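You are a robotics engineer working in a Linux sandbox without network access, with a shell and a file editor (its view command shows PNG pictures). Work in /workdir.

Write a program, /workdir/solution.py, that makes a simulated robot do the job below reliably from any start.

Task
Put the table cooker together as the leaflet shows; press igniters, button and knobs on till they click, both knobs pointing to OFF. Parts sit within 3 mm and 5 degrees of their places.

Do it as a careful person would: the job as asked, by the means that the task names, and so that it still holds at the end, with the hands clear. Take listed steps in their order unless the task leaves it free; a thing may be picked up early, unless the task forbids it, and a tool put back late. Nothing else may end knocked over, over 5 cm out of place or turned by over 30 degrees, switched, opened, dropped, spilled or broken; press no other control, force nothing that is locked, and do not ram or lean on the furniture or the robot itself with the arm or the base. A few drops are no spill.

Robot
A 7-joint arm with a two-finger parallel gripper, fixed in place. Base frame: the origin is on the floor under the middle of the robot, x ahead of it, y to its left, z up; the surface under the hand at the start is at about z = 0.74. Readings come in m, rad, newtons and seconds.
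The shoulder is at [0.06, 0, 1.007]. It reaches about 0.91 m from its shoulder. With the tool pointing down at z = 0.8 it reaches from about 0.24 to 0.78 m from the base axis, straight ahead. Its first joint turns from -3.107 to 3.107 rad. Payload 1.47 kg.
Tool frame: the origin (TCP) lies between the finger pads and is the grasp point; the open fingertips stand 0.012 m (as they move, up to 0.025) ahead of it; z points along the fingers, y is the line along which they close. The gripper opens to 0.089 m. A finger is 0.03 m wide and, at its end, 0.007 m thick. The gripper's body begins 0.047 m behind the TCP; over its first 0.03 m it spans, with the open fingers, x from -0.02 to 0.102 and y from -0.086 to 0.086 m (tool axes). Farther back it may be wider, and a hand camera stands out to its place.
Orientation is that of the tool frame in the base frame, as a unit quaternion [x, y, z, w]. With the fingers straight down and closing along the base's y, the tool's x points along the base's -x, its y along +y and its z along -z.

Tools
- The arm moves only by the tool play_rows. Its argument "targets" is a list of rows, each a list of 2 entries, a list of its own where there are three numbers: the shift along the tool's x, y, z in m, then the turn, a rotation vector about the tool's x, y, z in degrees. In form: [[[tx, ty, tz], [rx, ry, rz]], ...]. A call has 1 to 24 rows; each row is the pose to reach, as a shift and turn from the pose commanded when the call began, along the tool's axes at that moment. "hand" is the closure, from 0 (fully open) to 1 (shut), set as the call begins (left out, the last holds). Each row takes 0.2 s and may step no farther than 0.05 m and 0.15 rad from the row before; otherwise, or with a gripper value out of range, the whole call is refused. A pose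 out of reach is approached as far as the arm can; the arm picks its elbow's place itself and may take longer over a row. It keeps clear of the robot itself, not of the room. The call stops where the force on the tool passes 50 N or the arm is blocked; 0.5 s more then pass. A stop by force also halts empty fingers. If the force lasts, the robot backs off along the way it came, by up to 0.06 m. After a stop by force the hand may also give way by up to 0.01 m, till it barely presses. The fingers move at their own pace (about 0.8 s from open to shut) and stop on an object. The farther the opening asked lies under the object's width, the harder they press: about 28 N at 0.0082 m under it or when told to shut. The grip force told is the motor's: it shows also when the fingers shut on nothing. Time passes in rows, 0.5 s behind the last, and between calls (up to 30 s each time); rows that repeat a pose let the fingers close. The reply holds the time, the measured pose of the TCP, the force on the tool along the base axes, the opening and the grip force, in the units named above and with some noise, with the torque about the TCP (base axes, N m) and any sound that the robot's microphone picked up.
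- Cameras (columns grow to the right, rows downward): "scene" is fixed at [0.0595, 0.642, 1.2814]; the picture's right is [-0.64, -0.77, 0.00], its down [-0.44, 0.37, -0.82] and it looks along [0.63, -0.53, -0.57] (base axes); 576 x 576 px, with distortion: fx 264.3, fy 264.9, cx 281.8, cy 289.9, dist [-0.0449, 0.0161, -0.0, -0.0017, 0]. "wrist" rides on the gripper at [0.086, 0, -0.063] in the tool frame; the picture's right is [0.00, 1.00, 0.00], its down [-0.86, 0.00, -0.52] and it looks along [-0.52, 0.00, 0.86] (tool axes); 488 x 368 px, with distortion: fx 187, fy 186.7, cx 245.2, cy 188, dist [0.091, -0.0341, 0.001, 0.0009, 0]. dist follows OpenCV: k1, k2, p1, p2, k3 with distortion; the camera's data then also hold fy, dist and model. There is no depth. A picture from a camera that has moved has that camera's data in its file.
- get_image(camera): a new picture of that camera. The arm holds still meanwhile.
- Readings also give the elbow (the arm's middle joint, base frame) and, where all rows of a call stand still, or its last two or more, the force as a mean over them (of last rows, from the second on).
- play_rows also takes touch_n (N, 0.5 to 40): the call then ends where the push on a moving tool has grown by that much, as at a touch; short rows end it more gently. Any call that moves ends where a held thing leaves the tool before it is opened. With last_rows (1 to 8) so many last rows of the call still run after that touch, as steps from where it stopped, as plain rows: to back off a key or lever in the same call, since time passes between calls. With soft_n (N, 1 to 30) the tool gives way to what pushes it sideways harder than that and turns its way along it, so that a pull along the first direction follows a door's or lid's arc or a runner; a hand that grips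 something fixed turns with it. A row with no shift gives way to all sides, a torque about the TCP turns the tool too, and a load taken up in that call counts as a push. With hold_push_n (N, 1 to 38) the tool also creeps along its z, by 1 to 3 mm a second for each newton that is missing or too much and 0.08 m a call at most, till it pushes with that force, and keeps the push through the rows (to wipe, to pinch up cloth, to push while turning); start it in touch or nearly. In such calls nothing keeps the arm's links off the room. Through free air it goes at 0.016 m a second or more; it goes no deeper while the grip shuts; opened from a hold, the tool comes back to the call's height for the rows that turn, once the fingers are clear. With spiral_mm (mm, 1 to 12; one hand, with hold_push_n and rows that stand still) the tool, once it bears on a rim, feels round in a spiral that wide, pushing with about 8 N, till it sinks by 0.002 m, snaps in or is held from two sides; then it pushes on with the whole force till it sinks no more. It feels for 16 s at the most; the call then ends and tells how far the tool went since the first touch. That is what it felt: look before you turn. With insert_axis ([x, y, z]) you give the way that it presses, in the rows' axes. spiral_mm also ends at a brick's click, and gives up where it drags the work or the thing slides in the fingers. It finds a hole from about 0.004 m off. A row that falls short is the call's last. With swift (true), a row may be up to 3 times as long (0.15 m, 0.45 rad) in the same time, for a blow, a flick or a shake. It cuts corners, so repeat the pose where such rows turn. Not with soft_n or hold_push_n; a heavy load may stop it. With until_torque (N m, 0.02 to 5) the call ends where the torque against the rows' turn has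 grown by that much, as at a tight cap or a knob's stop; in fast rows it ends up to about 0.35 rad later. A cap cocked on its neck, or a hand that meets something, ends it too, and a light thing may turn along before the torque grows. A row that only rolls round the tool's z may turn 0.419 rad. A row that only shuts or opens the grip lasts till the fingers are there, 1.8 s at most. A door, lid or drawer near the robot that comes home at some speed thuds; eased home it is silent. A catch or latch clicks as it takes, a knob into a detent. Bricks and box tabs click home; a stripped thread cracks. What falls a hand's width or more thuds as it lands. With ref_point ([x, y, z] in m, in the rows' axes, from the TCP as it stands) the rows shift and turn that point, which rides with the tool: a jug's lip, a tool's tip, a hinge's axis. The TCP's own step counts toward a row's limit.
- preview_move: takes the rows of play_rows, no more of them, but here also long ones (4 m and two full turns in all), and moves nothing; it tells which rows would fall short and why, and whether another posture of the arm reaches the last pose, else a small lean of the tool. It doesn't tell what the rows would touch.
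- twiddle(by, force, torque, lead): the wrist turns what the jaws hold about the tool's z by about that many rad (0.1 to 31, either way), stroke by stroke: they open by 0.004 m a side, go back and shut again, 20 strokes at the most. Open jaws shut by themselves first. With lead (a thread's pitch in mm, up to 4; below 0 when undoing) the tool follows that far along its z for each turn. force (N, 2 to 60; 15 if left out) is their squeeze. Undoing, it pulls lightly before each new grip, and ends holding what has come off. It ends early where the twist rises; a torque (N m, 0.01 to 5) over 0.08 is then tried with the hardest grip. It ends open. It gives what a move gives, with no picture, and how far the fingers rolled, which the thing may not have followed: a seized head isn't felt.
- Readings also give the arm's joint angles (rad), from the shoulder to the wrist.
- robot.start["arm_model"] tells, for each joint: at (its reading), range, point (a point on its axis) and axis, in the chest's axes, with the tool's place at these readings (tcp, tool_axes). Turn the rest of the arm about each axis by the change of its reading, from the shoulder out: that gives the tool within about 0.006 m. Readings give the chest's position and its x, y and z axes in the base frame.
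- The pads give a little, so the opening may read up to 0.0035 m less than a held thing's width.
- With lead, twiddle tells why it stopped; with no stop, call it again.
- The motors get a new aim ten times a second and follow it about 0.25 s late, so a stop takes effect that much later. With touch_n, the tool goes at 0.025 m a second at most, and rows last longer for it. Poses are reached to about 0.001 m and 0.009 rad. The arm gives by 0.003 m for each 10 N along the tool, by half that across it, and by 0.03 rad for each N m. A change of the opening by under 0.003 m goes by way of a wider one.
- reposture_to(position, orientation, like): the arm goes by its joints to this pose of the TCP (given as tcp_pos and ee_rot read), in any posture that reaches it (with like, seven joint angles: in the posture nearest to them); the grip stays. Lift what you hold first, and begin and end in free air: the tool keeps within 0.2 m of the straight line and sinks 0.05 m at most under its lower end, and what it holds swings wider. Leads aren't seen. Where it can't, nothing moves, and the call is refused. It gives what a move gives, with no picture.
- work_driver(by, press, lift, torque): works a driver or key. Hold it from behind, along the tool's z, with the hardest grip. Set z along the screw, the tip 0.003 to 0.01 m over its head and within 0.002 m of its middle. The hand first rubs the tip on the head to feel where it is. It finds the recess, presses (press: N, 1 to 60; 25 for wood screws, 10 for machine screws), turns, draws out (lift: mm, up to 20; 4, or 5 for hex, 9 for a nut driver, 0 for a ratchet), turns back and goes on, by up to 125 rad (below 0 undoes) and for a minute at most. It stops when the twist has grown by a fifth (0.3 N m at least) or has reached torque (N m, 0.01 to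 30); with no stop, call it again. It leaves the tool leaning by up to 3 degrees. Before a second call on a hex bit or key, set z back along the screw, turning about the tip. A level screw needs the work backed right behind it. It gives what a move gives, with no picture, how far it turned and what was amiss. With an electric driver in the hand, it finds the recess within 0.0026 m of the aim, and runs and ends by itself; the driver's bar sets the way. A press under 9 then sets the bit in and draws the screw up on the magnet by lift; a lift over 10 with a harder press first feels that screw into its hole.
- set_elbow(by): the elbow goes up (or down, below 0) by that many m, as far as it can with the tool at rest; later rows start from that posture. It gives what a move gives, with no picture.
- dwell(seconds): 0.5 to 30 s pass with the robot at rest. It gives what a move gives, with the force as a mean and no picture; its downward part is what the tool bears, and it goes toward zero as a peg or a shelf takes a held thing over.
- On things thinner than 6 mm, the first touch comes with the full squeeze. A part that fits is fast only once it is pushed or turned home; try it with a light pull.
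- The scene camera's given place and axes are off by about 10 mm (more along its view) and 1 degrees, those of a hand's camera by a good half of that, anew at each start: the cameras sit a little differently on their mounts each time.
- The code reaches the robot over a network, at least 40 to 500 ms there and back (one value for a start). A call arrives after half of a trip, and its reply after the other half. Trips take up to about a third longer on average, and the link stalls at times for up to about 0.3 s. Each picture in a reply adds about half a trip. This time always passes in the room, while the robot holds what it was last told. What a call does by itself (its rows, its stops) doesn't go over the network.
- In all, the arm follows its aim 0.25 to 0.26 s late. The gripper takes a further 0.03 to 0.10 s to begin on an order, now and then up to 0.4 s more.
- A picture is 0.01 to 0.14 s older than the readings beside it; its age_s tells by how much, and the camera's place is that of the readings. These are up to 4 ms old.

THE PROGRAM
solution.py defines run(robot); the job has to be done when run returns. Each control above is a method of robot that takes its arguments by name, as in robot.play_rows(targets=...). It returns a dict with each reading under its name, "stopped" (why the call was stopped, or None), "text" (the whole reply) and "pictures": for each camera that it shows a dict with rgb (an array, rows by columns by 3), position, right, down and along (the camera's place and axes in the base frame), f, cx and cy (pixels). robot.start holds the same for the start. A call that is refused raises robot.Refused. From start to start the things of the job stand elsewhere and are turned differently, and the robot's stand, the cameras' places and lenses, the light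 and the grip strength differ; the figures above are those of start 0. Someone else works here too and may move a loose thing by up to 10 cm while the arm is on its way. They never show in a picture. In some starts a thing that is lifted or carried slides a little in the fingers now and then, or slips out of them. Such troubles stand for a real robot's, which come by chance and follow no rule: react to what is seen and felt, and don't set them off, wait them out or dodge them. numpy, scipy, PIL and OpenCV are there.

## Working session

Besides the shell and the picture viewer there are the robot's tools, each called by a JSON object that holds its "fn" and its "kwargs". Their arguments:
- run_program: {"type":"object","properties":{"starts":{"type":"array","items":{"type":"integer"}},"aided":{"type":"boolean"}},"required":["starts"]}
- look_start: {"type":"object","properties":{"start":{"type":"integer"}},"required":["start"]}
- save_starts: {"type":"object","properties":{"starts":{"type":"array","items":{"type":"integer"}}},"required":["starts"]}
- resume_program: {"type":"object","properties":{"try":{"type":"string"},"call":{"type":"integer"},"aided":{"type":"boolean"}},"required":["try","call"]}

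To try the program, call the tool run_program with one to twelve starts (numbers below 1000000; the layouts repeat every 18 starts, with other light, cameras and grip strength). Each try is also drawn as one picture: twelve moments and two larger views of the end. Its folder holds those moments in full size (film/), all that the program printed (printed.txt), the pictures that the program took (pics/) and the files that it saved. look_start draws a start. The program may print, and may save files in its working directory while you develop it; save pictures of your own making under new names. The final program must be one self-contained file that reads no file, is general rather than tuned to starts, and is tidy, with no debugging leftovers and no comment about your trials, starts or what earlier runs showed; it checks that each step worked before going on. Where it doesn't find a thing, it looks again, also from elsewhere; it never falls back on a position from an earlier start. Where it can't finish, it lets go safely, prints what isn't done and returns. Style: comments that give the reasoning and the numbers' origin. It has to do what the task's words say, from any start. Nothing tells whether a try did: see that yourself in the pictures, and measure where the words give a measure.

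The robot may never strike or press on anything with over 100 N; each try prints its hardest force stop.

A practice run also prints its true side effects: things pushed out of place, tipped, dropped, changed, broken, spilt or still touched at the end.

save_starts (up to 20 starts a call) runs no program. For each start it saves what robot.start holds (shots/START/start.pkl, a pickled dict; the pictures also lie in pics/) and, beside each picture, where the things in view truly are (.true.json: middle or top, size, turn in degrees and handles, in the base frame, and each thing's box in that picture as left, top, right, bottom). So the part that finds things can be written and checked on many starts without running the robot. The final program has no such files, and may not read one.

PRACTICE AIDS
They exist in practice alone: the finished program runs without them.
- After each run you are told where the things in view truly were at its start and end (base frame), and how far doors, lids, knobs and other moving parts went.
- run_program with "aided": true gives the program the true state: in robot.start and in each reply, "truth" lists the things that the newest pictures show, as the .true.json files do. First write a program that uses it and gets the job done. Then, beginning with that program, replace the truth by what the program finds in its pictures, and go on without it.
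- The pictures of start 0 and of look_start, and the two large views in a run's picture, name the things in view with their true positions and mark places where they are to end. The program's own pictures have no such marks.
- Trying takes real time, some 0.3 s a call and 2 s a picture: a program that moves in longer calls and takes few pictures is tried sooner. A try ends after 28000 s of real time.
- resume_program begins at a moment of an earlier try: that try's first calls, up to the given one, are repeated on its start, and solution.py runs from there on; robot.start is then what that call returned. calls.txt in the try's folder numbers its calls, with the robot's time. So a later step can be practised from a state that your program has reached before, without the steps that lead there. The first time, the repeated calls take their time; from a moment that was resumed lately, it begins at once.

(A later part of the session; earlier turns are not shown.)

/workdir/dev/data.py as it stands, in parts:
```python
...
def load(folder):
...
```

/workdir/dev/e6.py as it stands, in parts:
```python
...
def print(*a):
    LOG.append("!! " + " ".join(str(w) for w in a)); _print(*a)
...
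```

View /workdir/runs/034_start182/film.png

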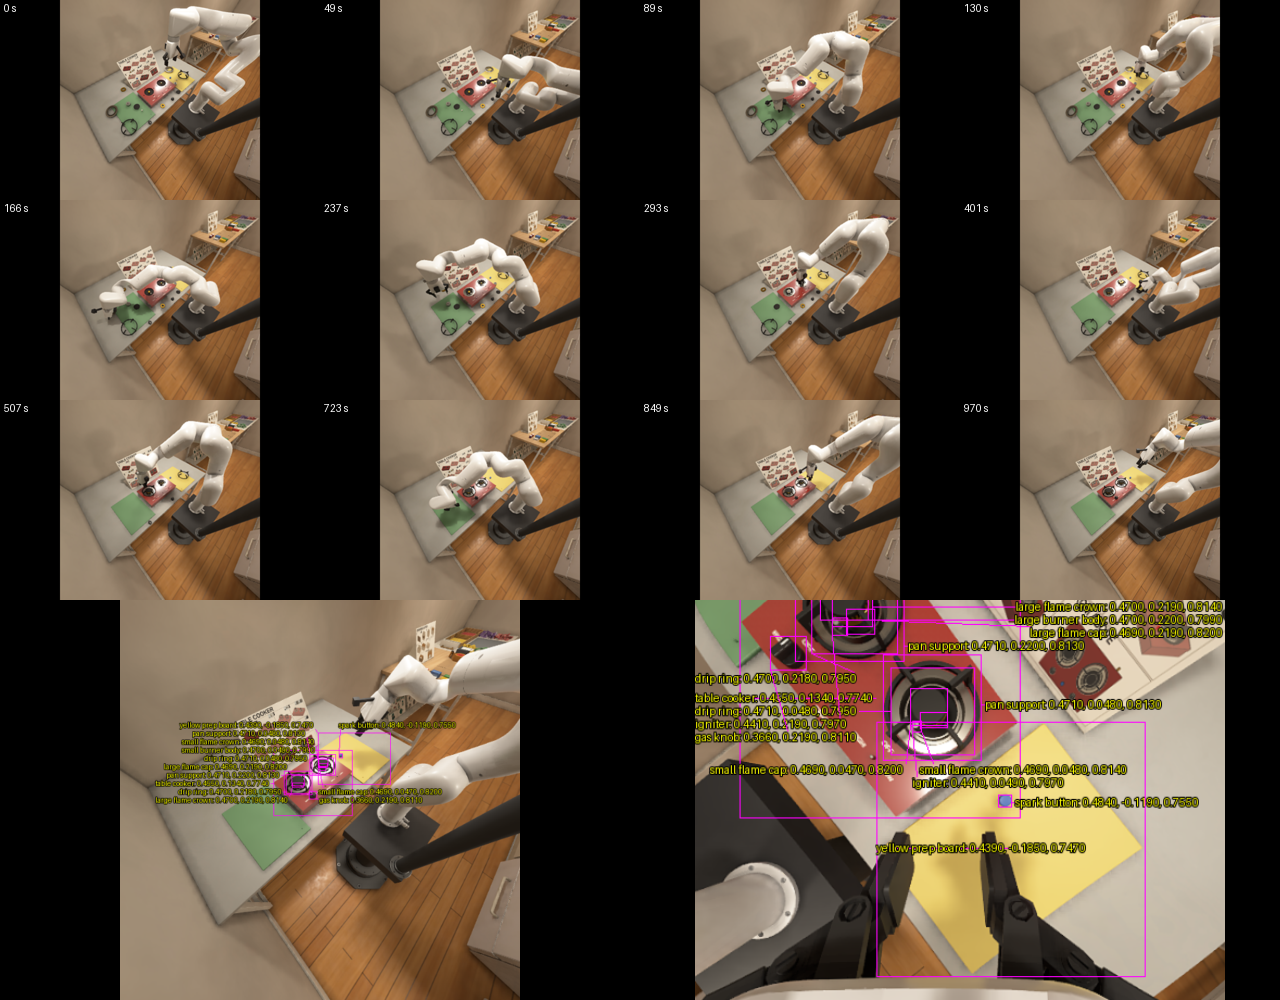

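```bash
cd /workdir/dev; cat > /tmp/d12.py <<'EOF'
from data import *
np.set_printoptions(precision=3,suppress=True,linewidth=220)
import sys
d=pickle.load(open('/workdir/runs/'+sys.argv[1]+'/rec.pkl','rb'))
for st in d['states']:
    if int(sys.argv[2])<=st[0]<=int(sys.argv[3]) and st[1]!='get_image':
        r=st[4]
        print(st[0],st[1],str(st[2])[:40],str(st[3])[:10],np.array(r['tcp_pos']),r['ft_force'],r['moment'],r['width'],np.round(r['joint angles'],2),(r['stopped'] or '')[:50])
EOF
PYTHONPATH=.:$PYTHONPATH python3 /tmp/d12.py 034_start182 396 430; ls ../runs/034_start182/pics | sed -n 135,155p; cat sheet.py
```

```text
411_wrist.json
411_wrist.png
413_wrist.json
413_wrist.png
424_wrist.json
424_wrist.png
433_wrist.json
433_wrist.png
435_wrist.json
435_wrist.png
446_wrist.json
446_wrist.png
455_wrist.json
455_wrist.png
464_wrist.json
464_wrist.png
474_wrist.json
474_wrist.png
477_wrist.json
477_wrist.png
479_wrist.json
import pickle, cv2, numpy as np, sys
P=pickle.load(open(sys.argv[1]+'/rec.pkl','rb'))['rec']
idx=eval(sys.argv[2]) if len(sys.argv)>2 else range(len(P))
idx=[i for i in idx if i<len(P)]
cols=int(sys.argv[3]) if len(sys.argv)>3 else 4
I=[]
for i in idx:
    im=(255*(P[i]['rgb'][...,::-1]/255.)**0.75).astype('u1').copy()
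    if im.shape[0]!=368: im=cv2.resize(im,(368,368)); im=np.pad(im,((0,0),(0,120),(0,0)))
    cv2.putText(im,f"{i} {P[i].get('tag','')}",(5,20),0,0.6,(255,0,255),2); I.append(im)
while len(I)%cols: I.append(0*I[0])
cv2.imwrite('/workdir/view/a.png',np.vstack([np.hstack(I[r:r+cols]) for r in range(0,len(I),cols)]))Traceback (most recent call last):
  File "/tmp/d12.py", line 8, in <module>
    print(st[0],st[1],str(st[2])[:40],str(st[3])[:10],np.array(r['tcp_pos']),r['ft_force'],r['moment'],r['width'],np.round(r['joint angles'],2),(r['stopped'] or '')[:50])
                                                                                           ~^^^^^^^^^^
KeyError: 'moment'
```

```bash
cd /workdir/dev; sed -i "s/r\['moment'\],//; s/(r\['stopped'\] or '')/(r.get('stopped') or '')/" /tmp/d12.py; PYTHONPATH=.:$PYTHONPATH python3 /tmp/d12.py 034_start182 396 430; cat rec.py | head -70; cat raw.py
```

```text
396 play_rows 1 {'targets' [0.247 0.406 0.808] [0.8, 0.4, 0.5] 0.0221 [ 0.98  0.18  0.16  2.33 -0.04  0.62 -1.8 ] 
397 play_rows 1 {'targets' [0.248 0.404 0.806] [-0.6, 0.0, 0.0] 0.0221 [ 0.98  0.18  0.16  2.34 -0.04  0.61 -1.8 ] 
398 play_rows 8 {'targets' [0.248 0.405 0.777] [-0.3, 0.2, -0.2] 0.0221 [ 0.98  0.26  0.15  2.34 -0.07  0.53 -1.78] 
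399 play_rows 1 {'targets' [0.248 0.405 0.777] [-0.6, 0.4, 0.8] 0.012 [ 0.98  0.26  0.15  2.34 -0.07  0.53 -1.78] 
400 play_rows 3 {'targets' [0.247 0.405 0.792] [-0.2, 0.6, -0.5] 0.012 [ 0.97  0.22  0.16  2.34 -0.06  0.57 -1.78] 
401 play_rows 2 {'targets' [0.248 0.404 0.831] [0.0, -0.4, -0.1] 0.012 [ 0.96  0.13  0.18  2.32 -0.03  0.68 -1.81] 
402 play_rows 24 {'targets' [0.361 0.067 0.869] [0.0, 0.1, 0.4] 0.012 [ 0.3  -0.41 -0.08  2.74 -0.05  0.81  0.15] 
403 play_rows 2 {'targets' [0.366 0.048 0.867] [0.3, -0.9, -0.9] 0.012 [ 0.25 -0.4  -0.1   2.74 -0.05  0.79  0.2 ] 
405 play_rows 2 {'targets' [0.365 0.05  0.851] [-0.3, 0.5, -0.2] 0.012 [ 0.26 -0.33 -0.09  2.73 -0.05  0.78  0.21] 
406 play_rows 1 {'targets' [0.365 0.049 0.851] [0.1, -0.4, 0.1] 0.012 [ 0.25 -0.34 -0.1   2.74 -0.05  0.78  0.2 ] 
407 play_rows 1 {'targets' [0.365 0.05  0.851] [-0.4, -0.8, 1.4] 0.012 [ 0.26 -0.33 -0.09  2.73 -0.05  0.78  0.21] 
408 play_rows 1 {'targets' [0.365 0.049 0.851] [0.2, 0.0, 2.5] 0.012 [ 0.26 -0.33 -0.1   2.74 -0.05  0.77  0.2 ] 
409 play_rows 10 {'targets' [0.365 0.049 0.851] [0.1, -0.1, 1.5] 0.012 [ 0.25 -0.33 -0.1   2.73 -0.05  0.78  0.2 ] stopped in row 2: the force on the tool changed by
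410 play_rows 10 {'targets' [0.363 0.049 0.869] [0.3, 0.1, 0.2] 0.012 [ 0.25 -0.39 -0.09  2.72 -0.05  0.85  0.21] 
411 play_rows 2 {'targets' [0.365 0.048 0.868] [0.5, 0.0, -0.4] 0.012 [ 0.25 -0.37 -0.1   2.7  -0.04  0.85  0.2 ] 
413 play_rows 2 {'targets' [0.365 0.051 0.851] [-0.4, -0.6, -0.9] 0.012 [ 0.26 -0.33 -0.1   2.73 -0.04  0.78  0.2 ] 
414 play_rows 1 {'targets' [0.365 0.049 0.851] [0.2, 0.3, 1.4] 0.012 [ 0.25 -0.33 -0.1   2.73 -0.04  0.78  0.19] 
415 play_rows 1 {'targets' [0.365 0.049 0.851] [-0.4, -1.0, 0.4] 0.012 [ 0.25 -0.33 -0.1   2.73 -0.04  0.78  0.18] 
416 play_rows 1 {'targets' [0.365 0.049 0.852] [-0.2, -0.3, -0.4] 0.012 [ 0.25 -0.33 -0.1   2.73 -0.04  0.78  0.18] 
417 play_rows 1 {'targets' [0.366 0.049 0.851] [0.5, -1.0, 0.2] 0.012 [ 0.25 -0.33 -0.1   2.73 -0.04  0.78  0.18] 
418 play_rows 11 {'targets' [0.366 0.049 0.851] [0.6, -0.1, 0.7] 0.012 [ 0.25 -0.33 -0.1   2.73 -0.04  0.78  0.18] stopped in row 2: the force on the tool changed by
419 play_rows 10 {'targets' [0.365 0.05  0.869] [0.4, -0.1, -1.4] 0.012 [ 0.25 -0.38 -0.09  2.7  -0.04  0.86  0.19] 
420 play_rows 2 {'targets' [0.365 0.048 0.868] [-0.6, 0.2, 0.5] 0.012 [ 0.25 -0.38 -0.09  2.71 -0.05  0.84  0.2 ] 
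422 play_rows 2 {'targets' [0.365 0.05  0.852] [0.0, 0.5, -0.3] 0.012 [ 0.25 -0.33 -0.1   2.73 -0.04  0.78  0.19] 
423 play_rows 1 {'targets' [0.365 0.049 0.85 ] [-0.1, 0.3, 1.3] 0.012 [ 0.25 -0.33 -0.1   2.73 -0.04  0.78  0.19] 
424 play_rows 1 {'targets' [0.365 0.05  0.85 ] [0.1, 0.2, 0.2] 0.012 [ 0.25 -0.33 -0.1   2.73 -0.04  0.78  0.19] 
425 play_rows 1 {'targets' [0.365 0.049 0.851] [-0.6, -0.5, -0.2] 0.012 [ 0.25 -0.33 -0.1   2.73 -0.04  0.78  0.19] 
426 play_rows 11 {'targets' [0.365 0.049 0.85 ] [0.1, 0.2, 1.4] 0.012 [ 0.25 -0.33 -0.1   2.73 -0.04  0.78  0.19] stopped in row 2: the force on the tool changed by
427 play_rows 10 {'targets' [0.364 0.049 0.87 ] [0.2, -0.1, -1.0] 0.012 [ 0.25 -0.38 -0.09  2.71 -0.04  0.85  0.19] 
428 play_rows 16 {'targets' [0.31  0.342 0.903] [0.4, -1.2, 0.7] 0.0001 [ 0.64 -0.04  0.3   2.27  0.02  0.95  0.09] stopped in row 12: the held thing left the tool; t
429 play_rows 1 {'targets' [0.313 0.34  0.932] [-0.3, 0.1, 0.3] 0.089 [ 0.63 -0.09  0.29  2.23  0.03  1.04  0.08] 
430 play_rows 11 {'targets' [0.3   0.311 0.884] [0.2, 0.3, -0.5] 0.089 [ 0.68 -0.14  0.23  2.44  0.04  0.84 -0.98] 
import pickle, time as _time
_look, _scene = Arm.look, Arm.look_scene
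REC = []
def _keep(view, arm):
    r = {k: arm.reply[k] for k in ("tcp_pos", "ee_rot", "width", "time_s") if k in arm.reply}
    REC.append(dict(picture=view.picture, reply=r, wrist=view.mount is not None, tag=TAG[0], rgb=view.rgb))
    return view
TAG = [""]
Arm.look = lambda self: _keep(_look(self), self)
Arm.look_scene = lambda self: _keep(_scene(self), self)
class Spy:
    def __init__(self, robot):
        self.r, self.start, self.Refused, self.truth, self.calls, self.states = robot, robot.start, robot.Refused, [], 0, []
    def __getattr__(self, name):
        def call(**kw):
            out = getattr(self.r, name)(**kw); self.calls += 1
            self.states.append((self.calls, name, len(kw.get('targets', ())), dict(kw), {k: out.get(k) for k in ('time_s', 'tcp_pos', 'ee_rot', 'joint angles', 'elbow', 'ft_force', 'width', 'stopped', 'heard')}))
            if out.get("truth"): self.truth.append((len(REC), out["truth"]))
            return out
        return call
_play = Arm.play
def _play2(self, poses, **options):
    try:
        return _play(self, poses, **options)
    finally:
        r = self.reply
        if r.get("heard") and "snap" not in str(r["heard"]): log("heard", r["heard"])
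        if r.get("would fall short") or "short by" in r["text"]: log("short:", r["text"][max(r["text"].find("short by") - 90, 0):][:130].replace("\n", " "))
        if r["stopped"] and not options.get("touch_n") and not options.get("spiral_mm"): log("stop:", r["stopped"])
Arm.play = _play2
from sol import *
import pickle, glob, json, os
from PIL import Image
WIDTH=[0.089]
def raw(run):
    folder='/workdir/runs/'+run
    start=pickle.load(open('/workdir/shots/%s/start.pkl'%run.split('start')[1],'rb')); mount=Mount(start)
    views={}
    for f in sorted(glob.glob(folder+'/pics/*.png')):
        pic=json.load(open(f[:-3]+'json')); pic['rgb']=np.array(Image.open(f).convert('RGB')); n=os.path.basename(f)[:-4]
        if 'scene' in n: views[n]=View(pic)
        else:
            t=mount.tool(pic)
            views[n]=View(pic,mount,dict(tcp_pos=t.p,ee_rot=Rotation.from_matrix(t.R).as_quat(),width=WIDTH[0]))
    return start,mount,views
def sheet(V,cols=3,draw=None):
    I=[]
    for k,v in enumerate(V):
        im=(255*(v.rgb[...,::-1]/255.)**0.75).astype('u1').copy()
        if draw: draw(k,v,im)
        I.append(im)
    while len(I)%cols: I.append(0*I[0])
    cv2.imwrite('/workdir/view/a.png',np.vstack([np.hstack(I[r:r+cols]) for r in range(0,len(I),cols)]))
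def dots(im,v,shape,pose,c=(0,255,0)):
    for p in v.project(pose(seen_edges(shape,pose,v,())[0])): cv2.circle(im,tuple(np.round(p).astype(int).tolist()),0,c,-1)
def rawsetup(run):
    start,mount,views=raw(run); folder='/workdir/runs/'+run
    W=[v for k,v in views.items() if 'wrist' in k]; far=[views['000_scene'],W[0]]
    table=Table(); cache=folder+'/raw.pkl'
    if os.path.exists(cache): mount.reported,mount.bias,mount.error,cooker,L,table.grey,B=pickle.load(open(cache,'rb'))
    else:
        cooker=calibrate(mount,W[1:7],spot_cooker(far,0.8)[0])
        for v in W: v.update()
        table.cooker=Body(COOKER,cooker); table.z=cooker.p[2]-COOKER_HEIGHT
        table.leaflet=Body(LEAFLET,spot_leaflet(far+W[1:7],cooker)); fit_leaflet(W[1:16],table); L=table.leaflet.pose
        table.grey=table_grey(W[7:16],table); B=[b.pose for b in find_boards(W[7:16],table)]
        pickle.dump((mount.reported,mount.bias,mount.error,cooker,L,table.grey,B),open(cache,'wb'))
    for v in W: v.update()
    table.cooker=Body(COOKER,cooker); table.frame=cooker; table.z=cooker.p[2]-COOKER_HEIGHT
    table.leaflet=Body(LEAFLET,L); table.boards=[Body(BOARD,b) for b in B]
    return start,mount,W[1:],table
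def crops(V,p,size=40,zoom=4,cols=6,draw=None):
    I=[]
    for k,v in V:
        u=v.project(np.array(p))
        if not v.within(u) or v.camera.local(np.array(p))[2]<0: continue
        im=(255*(v.rgb[...,::-1]/255.)**0.75).astype('u1')
        im=cv2.resize(cv2.getRectSubPix(im,(2*size,2*size),tuple(u.tolist())),None,fx=zoom,fy=zoom,interpolation=cv2.INTER_CUBIC)
        cv2.putText(im,str(k),(5,20),0,0.6,(255,0,255),2); I.append(im)
    while len(I)%cols: I.append(0*I[0])
    cv2.imwrite('/workdir/view/a.png',np.vstack([np.hstack(I[r:r+cols]) for r in range(0,len(I),cols)]))
```

```bash
cd /workdir/dev; cat > /tmp/d13.py <<'EOF'
from data import *
d=pickle.load(open('/workdir/runs/034_start182/rec.pkl','rb'))
I=[]
for i in (66,67,69,70,71,72):
    im=(255*(d['rec'][i]['rgb'][...,::-1]/255.)**0.65).astype('u1')[130:330,135:355]
    im=cv2.resize(im,None,fx=2.6,fy=2.6,interpolation=cv2.INTER_CUBIC); cv2.putText(im,str(i),(5,20),0,0.6,(255,0,255),2); I.append(im)
cv2.imwrite('/workdir/view/a.png',np.vstack([np.hstack(I[:3]),np.hstack(I[3:])]))
for st in d['states']:
    if st[0] in (409,418,426,386): print(st[4]['stopped'])
EOF
PYTHONPATH=.:$PYTHONPATH python3 /tmp/d13.py; cat src/b_models.py
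```

```text
stopped in row 6: the force on the tool changed by as much as was asked; the commanded pose now lies on the row's line, as far along as the tool got
stopped in row 2: the force on the tool changed by as much as was asked; the commanded pose now lies on the row's line, as far along as the tool got
stopped in row 2: the force on the tool changed by as much as was asked; the commanded pose now lies on the row's line, as far along as the tool got
stopped in row 2: the force on the tool changed by as much as was asked; the commanded pose now lies on the row's line, as far along as the tool got


# ------------------------------------------------------------------- models
# The cooker's frame lies in the middle of its top plate: x to the back, y to the left, z up.

TABLE_Z = 0.74          # given; the calibration measures it anew
COOKER_HEIGHT = 0.060
BOARD_HEIGHT = 0.008
WELL_X, WELL_Y = 22, 85
PIN_X = WELL_X - 28.5   # the igniter's pin stands in front of the jet
STEM_X = -82            # the stems of the knobs and of the button
FLOOR = -14             # of the wells
FOOT_CIRCLE = 63.5      # the four holes that take a pan support's feet
QUARTERS = np.arange(4) * np.pi / 2
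SIDES = (1, -1)


def cooker_shape():
    solids = [Box(-110, 110, -170, 170, -60, FLOOR), Box(110, 124, -136, -124, -45, -30),
              Box(-110, WELL_X - 48, -170, 170, FLOOR, 0), Box(WELL_X + 48, 110, -170, 170, FLOOR, 0),
              Box(-110, 110, -37, 37, FLOOR, 0), Tube(0, 3, 0, 8, (STEM_X, 0))]
    circles = []
    for side in SIDES:
        well = (WELL_X, side * WELL_Y)
        solids += [Box(-110, 110, side * (WELL_Y + 48), side * 170, FLOOR, 0), Tube(47.3, 70, FLOOR, 0, well),
                   Tube(0, 1.5, FLOOR, FLOOR + 9, (PIN_X, side * WELL_Y)),
                   Tube(0, 3, 0, 8, (STEM_X, side * WELL_Y)), Tube(0, 9 + 1.5 * side, FLOOR, 2, well)]
        circles.append((47.3, 0, *well))
        circles += [(4, 0, *(well + FOOT_CIRCLE * level(a)[:2])) for a in QUARTERS]
    rim = outline([(110, 170, 0), (-110, 170, 0), (-110, -170, 0), (110, -170, 0), (110, 170, 0)])
    return Shape(solids, circles, rim, gap=5)


COOKER = cooker_shape()

# The leaflet is a sheet of 420 x 300 mm that leans back by 30 degrees on a prop.  Its frame lies
# in the middle of its lower edge, with x to the back.
LEAFLET_LEAN = turn([0, 30 * DEG, 0])


def leaflet_shape(half):
    """The sheet, its flat foot and the space of its prop."""
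    solids = [Box(0, 4, -half, half, 0, 300, LEAFLET_LEAN), Box(0, 195, -210, 210, 0, 4),
              Box(0, 45, -165, 165, 0, 255, turn([0, 40 * DEG, 0])), Box(40, 195, -165, 165, 0, 60)]
    rim = outline([(0, 210, 0), (0, 210, 300), (0, -210, 300), (0, -210, 0), (0, 210, 0)], LEAFLET_LEAN)
    return Shape(solids, lines=rim, gap=8)


LEAFLET = leaflet_shape(210)
# The middles of its eleven red drawings, in mm along the sheet (to the left, upward).
DRAWINGS = [(s, h) for s in (148, 50, -50, -150) for h in (218, 130)] + [(148, 45), (25, 48), (-125, 46)]


def fingertip(width):
    """How far the fingertips stand ahead of the TCP: their 55 mm links swing from 12 mm to 25 mm."""
    return 0.012 + np.sqrt(0.055 ** 2 - (width / 2 - 0.009) ** 2) - 0.042


BOARD = Shape([Box(-175, 175, -130, 130, 0, 8)],
              lines=outline([(175, 130, 8), (-175, 130, 8), (-175, -130, 8), (175, -130, 8), (175, 130, 8)]), gap=8)


def gripper_shape(width):
    """The hand in the tool frame, as boxes around what the scene camera shows of it."""
    tip, half = fingertip(width) / MM, width / 2 / MM
    solids = [Box(-30, 30, -53, 53, -72, -100), Box(-38, 38, -50, 50, -100, -175),
              Box(70, 104, -20, 20, -47, -95), Box(30, 80, -7, 7, -80, -130)]
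    for s in SIDES:
        solids += [Box(-15, 15, s * half, s * (half + 7), tip, tip - 19),
                   Box(-15.5, 15.5, s * half, s * (half + 13), tip - 19, tip - 44),
                   Box(-20, 20, s * max(half - 12, 0), s * (half + 24), tip - 44, tip - 58),
                   Box(-20, 20, 0, s * (half + 42), tip - 58, tip - 100)]
    return Shape(solids)


def drip_ring():
    solids = [Tube(35.4, 37.6, 0, 12.7), Tube(37.6, 46, 0, 2), Tube(45.9, 46.5, 0, 10.5), Tube(45.9, 57.8, 10.5, 12.5)]
    return Shape(solids, [(35.4, 0), (35.4, 12.7), (37.6, 12.7), (45.9, 12.5), (57.8, 12.2)], gap=5)


def pan_support():
    solids, lines = [Tube(60.5, 66.2, 8.5, 13)], []
    for a in QUARTERS:
        solids += [Box(34, 67, -2.8, 2.8, 31.6, 41, spin(a)), Box(61, 67, -2.8, 2.8, 13, 31.6, spin(a)),
                   Tube(0, 2.5, 0, 8.5, FOOT_CIRCLE * level(a)[:2])]
        lines += plate([(61, 13), (61, 31.6), (34, 31.6), (34, 41), (67, 41), (67, 13)], 2.8, spin(a))
    return Shape(solids, [(60.5, 8.5), (60.5, 13), (66.2, 8.5), (66.2, 13)], lines, gap=5)


def gas_knob():
    bar = plate([(-14.7, 8.2), (-14.7, 20.6), (14.7, 20.6), (14.7, 8.2)], 5.6)
    bar += [outline([(x, -5.6, 20.6), (x, 5.6, 20.6)])[0] for x in (-14.7, 14.7)]
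    return Shape([Tube(0, 15.7, 0, 8.2), Box(-14.7, 14.7, -5.6, 5.6, 8.2, 20.6)], [(15.7, 0), (15.7, 8.2)], bar)


# Colours against the bare table's in the same light, as logarithms of green, red : green and green : blue,
# each with its spreads.
WHITE = (0.33, 0, 0), (0.2, 0.1, 0.12)
METAL = (0.05, 0.02, 0.03), (0.45, 0.1, 0.14)
BRASS = (0.03, 0.2, 0.87), (0.7, 0.2, 0.42)
BLACK = (-1.0, 0, 0.03), (0.4, 0.12, 0.2)
BLUE = (-0.2, -0.36, -0.45), (0.4, 0.2, 0.2)
BOARD_COLOURS = ((-0.15, -0.25, 0.22), (0.6, 0.1, 0.1)), ((0.3, 0.05, 0.48), (0.6, 0.12, 0.14))
GROUNDS = np.array([(0, 0, 0)] + [colour[0] for colour in BOARD_COLOURS])
LIGHT = -0.8, 0.15  # from deep in the hand's shadow to the brightest part of the table

ALL_ROUND = np.arange(24) * 15 * DEG


class Pinch:
    """A way to take a part: the pads close along one of the headings on a spot of this width.  The spot lies
    at height z, and by aside (along the closing line, across it) off the part's axis.  The fingers' lowest
    corner goes one of the depths below the spot; the first is the best."""

    def __init__(self, width, z, depths, headings=ALL_ROUND, aside=(0, 0), cost=0.0):
        self.width, self.depths, self.headings, self.cost = width * MM, np.array(depths) * MM, headings, cost
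        self.spot = np.array([*aside, z]) * MM


class Kind:
    """A sort of part.  It stands on its frame's origin with z up, on a foot of this radius.  Its colour
    shows on the circle face (r, z).  Unless it is round, it looks the same after a turn by period."""

    def __init__(self, name, count, shape, colour, face, foot, pinches, period=0):
        self.name, self.count, self.shape, self.colour, self.pinches = name, count, shape, colour, pinches
        self.face, self.foot, self.period = circle(*np.array(face) * MM, 0.02)[0], foot * MM, period
        self.round_shape = Shape([s for s in shape.solids if isinstance(s, Tube)], shape.circles, gap=shape.gap / MM)
        self.barrel = max(self.round_shape.solids, key=lambda tube: tube.r1)  # its widest stretch
        self.small = bool(shape.radius < 0.04)                   # it may come to rest at any tilt
        self.disc = self.small and bool(shape.height < shape.radius)

    def coloured(self, pose):
        """Points that show its colour at this pose."""
        if pose.lying:
            top = 0.75 * self.barrel.r1 * unit(pose.R[2] * [1, 1, 0])
            return pose(top + np.outer(np.linspace(self.barrel.z0, self.barrel.z1, 8)[1:-1], UP))
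        return pose(self.face * [1, 1, 0] if pose.inverted else self.face)


def burner_body(size, r, neck, bore):
    shape = Shape([Tube(0, r, 0, 21.5), Tube(5.6, neck, 21.5, 27)],
                  [(bore, 0), (r, 0.3), (r, 21.5), (neck, 21.5), (neck - 0.7, 27), (5.6, 27)])
    return Kind(f"{size} burner body", 1, shape, METAL, ((r + neck) / 2, 21.5), r, [Pinch(2 * r, 19.5, (6, 9, 4))])


def flame_crown(size, r, bore):
    shape = Shape([Tube(bore, r, 0, 11.9)], [(r, 0.1), (r, 11.7), (bore, 11.9), (bore, 0)])
    return Kind(f"{size} flame crown", 1, shape, BRASS, (bore + 3.5, 11.9), r - 1, [Pinch(2 * r, 9, (6, 7.3, 4.5))])


def flame_cap(size, r, spigot):
    shape = Shape([Tube(0, spigot, 0, 7), Tube(0, r, 7, 10.4)], [(r - 0.1, 7), (r + 0.1, 10.4)])
    return Kind(f"{size} flame cap", 1, shape, BLACK, (0.75 * r, 10.4), spigot, [Pinch(2 * r, 8.8, (4, 5.5, 7))])


IGNITER = Kind("igniter", 2, Shape([Tube(0, 5.1, 0, 17.8), Tube(0, 0.8, 17.8, 21)], [(5.1, 0.2), (5.1, 17.8)], gap=1.5),
               WHITE, (2.8, 17.8), 5.1, [Pinch(10.2, 15.5, (7, 9, 5))])
# The ring is wider than the jaws: one finger goes into its hole, the other outside of its flange.
RING = Kind("drip ring", 2, drip_ring(), METAL, (52, 12.5), 46, [Pinch(25.5, 11.5, (5, 7, 9.8), aside=(45, 0))])
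BODIES = burner_body("large", 20.9, 13.8, 11.6), burner_body("small", 17, 9.8, 8.6)
CROWNS = flame_crown("large", 28, 14.5), flame_crown("small", 22, 10.5)
CAPS = flame_cap("large", 28.8, 13.5), flame_cap("small", 22.8, 9.5)
SUPPORT = Kind("pan support", 2, pan_support(), BLACK, (63.3, 13), 63.5,
               [Pinch(5.6, 37, (9, 12, 6), QUARTERS, aside=(0, 50))], np.pi / 2)
# A knob's white mark points along its x.  It is taken across its bar, or else by the bar's ends.
KNOB = Kind("gas knob", 2, gas_knob(), BLACK, (11, 10), 15.7,
            [Pinch(11.2, 18, (6, 7.5, 4.5), QUARTERS[1::2]), Pinch(29.4, 18, (7.5, 6), QUARTERS[::2], cost=0.35)],
            np.pi)
BUTTON = Kind("spark button", 1, Shape([Tube(0, 9.7, 0, 14)], [(3.2, 0), (9.7, 0.6), (9.7, 14)], gap=2),
              BLUE, (5, 14), 9.7, [Pinch(19.8, 11.5, (7.5, 9, 5))])
KINDS = (SUPPORT, RING, *CROWNS, *CAPS, *BODIES, KNOB, BUTTON, IGNITER)


class Seat:
    """A part's place in the cooker's frame.  If it misses its hole, it comes to rest higher by entry."""

    def __init__(self, kind, x, side, z, entry, clicks=False):
        self.kind, self.entry, self.clicks = kind, entry * MM, clicks
        self.part, self.attempts, self.tried = None, 0, []  # what sits here; the tool's poses in the attempts
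        self.pose = Pose(np.array([x, side * WELL_Y, z]) * MM)
        self.name = {1: "left ", 0: "", -1: "right "}[side if kind.count > 1 else 0] + kind.name
        # OFF is printed behind each knob, along the cooker's x.
        self.yaws = {KNOB: [0.0], SUPPORT: QUARTERS}.get(kind, ALL_ROUND)


def leaflet_steps():
    """The leaflet's steps 2 to 9 in their order; the large burner is the left one."""
    def pair(kinds, x, z, entry, clicks=False):
        return [Seat(kind, x, side, z, entry, clicks) for kind, side in zip(kinds, SIDES)]

    return (pair([IGNITER] * 2, PIN_X, FLOOR, 9, clicks=True) + pair([RING] * 2, WELL_X, -11, 11)
            + pair(BODIES, WELL_X, FLOOR, 15) + pair(CROWNS, WELL_X, 8, 5.5) + pair(CAPS, WELL_X, 14, 6)
            + pair([SUPPORT] * 2, WELL_X, -7.5, 7.5) + pair([KNOB] * 2, STEM_X, 0, 8, clicks=True)
            + [Seat(BUTTON, STEM_X, 0, 0, 8, clicks=True)])
```

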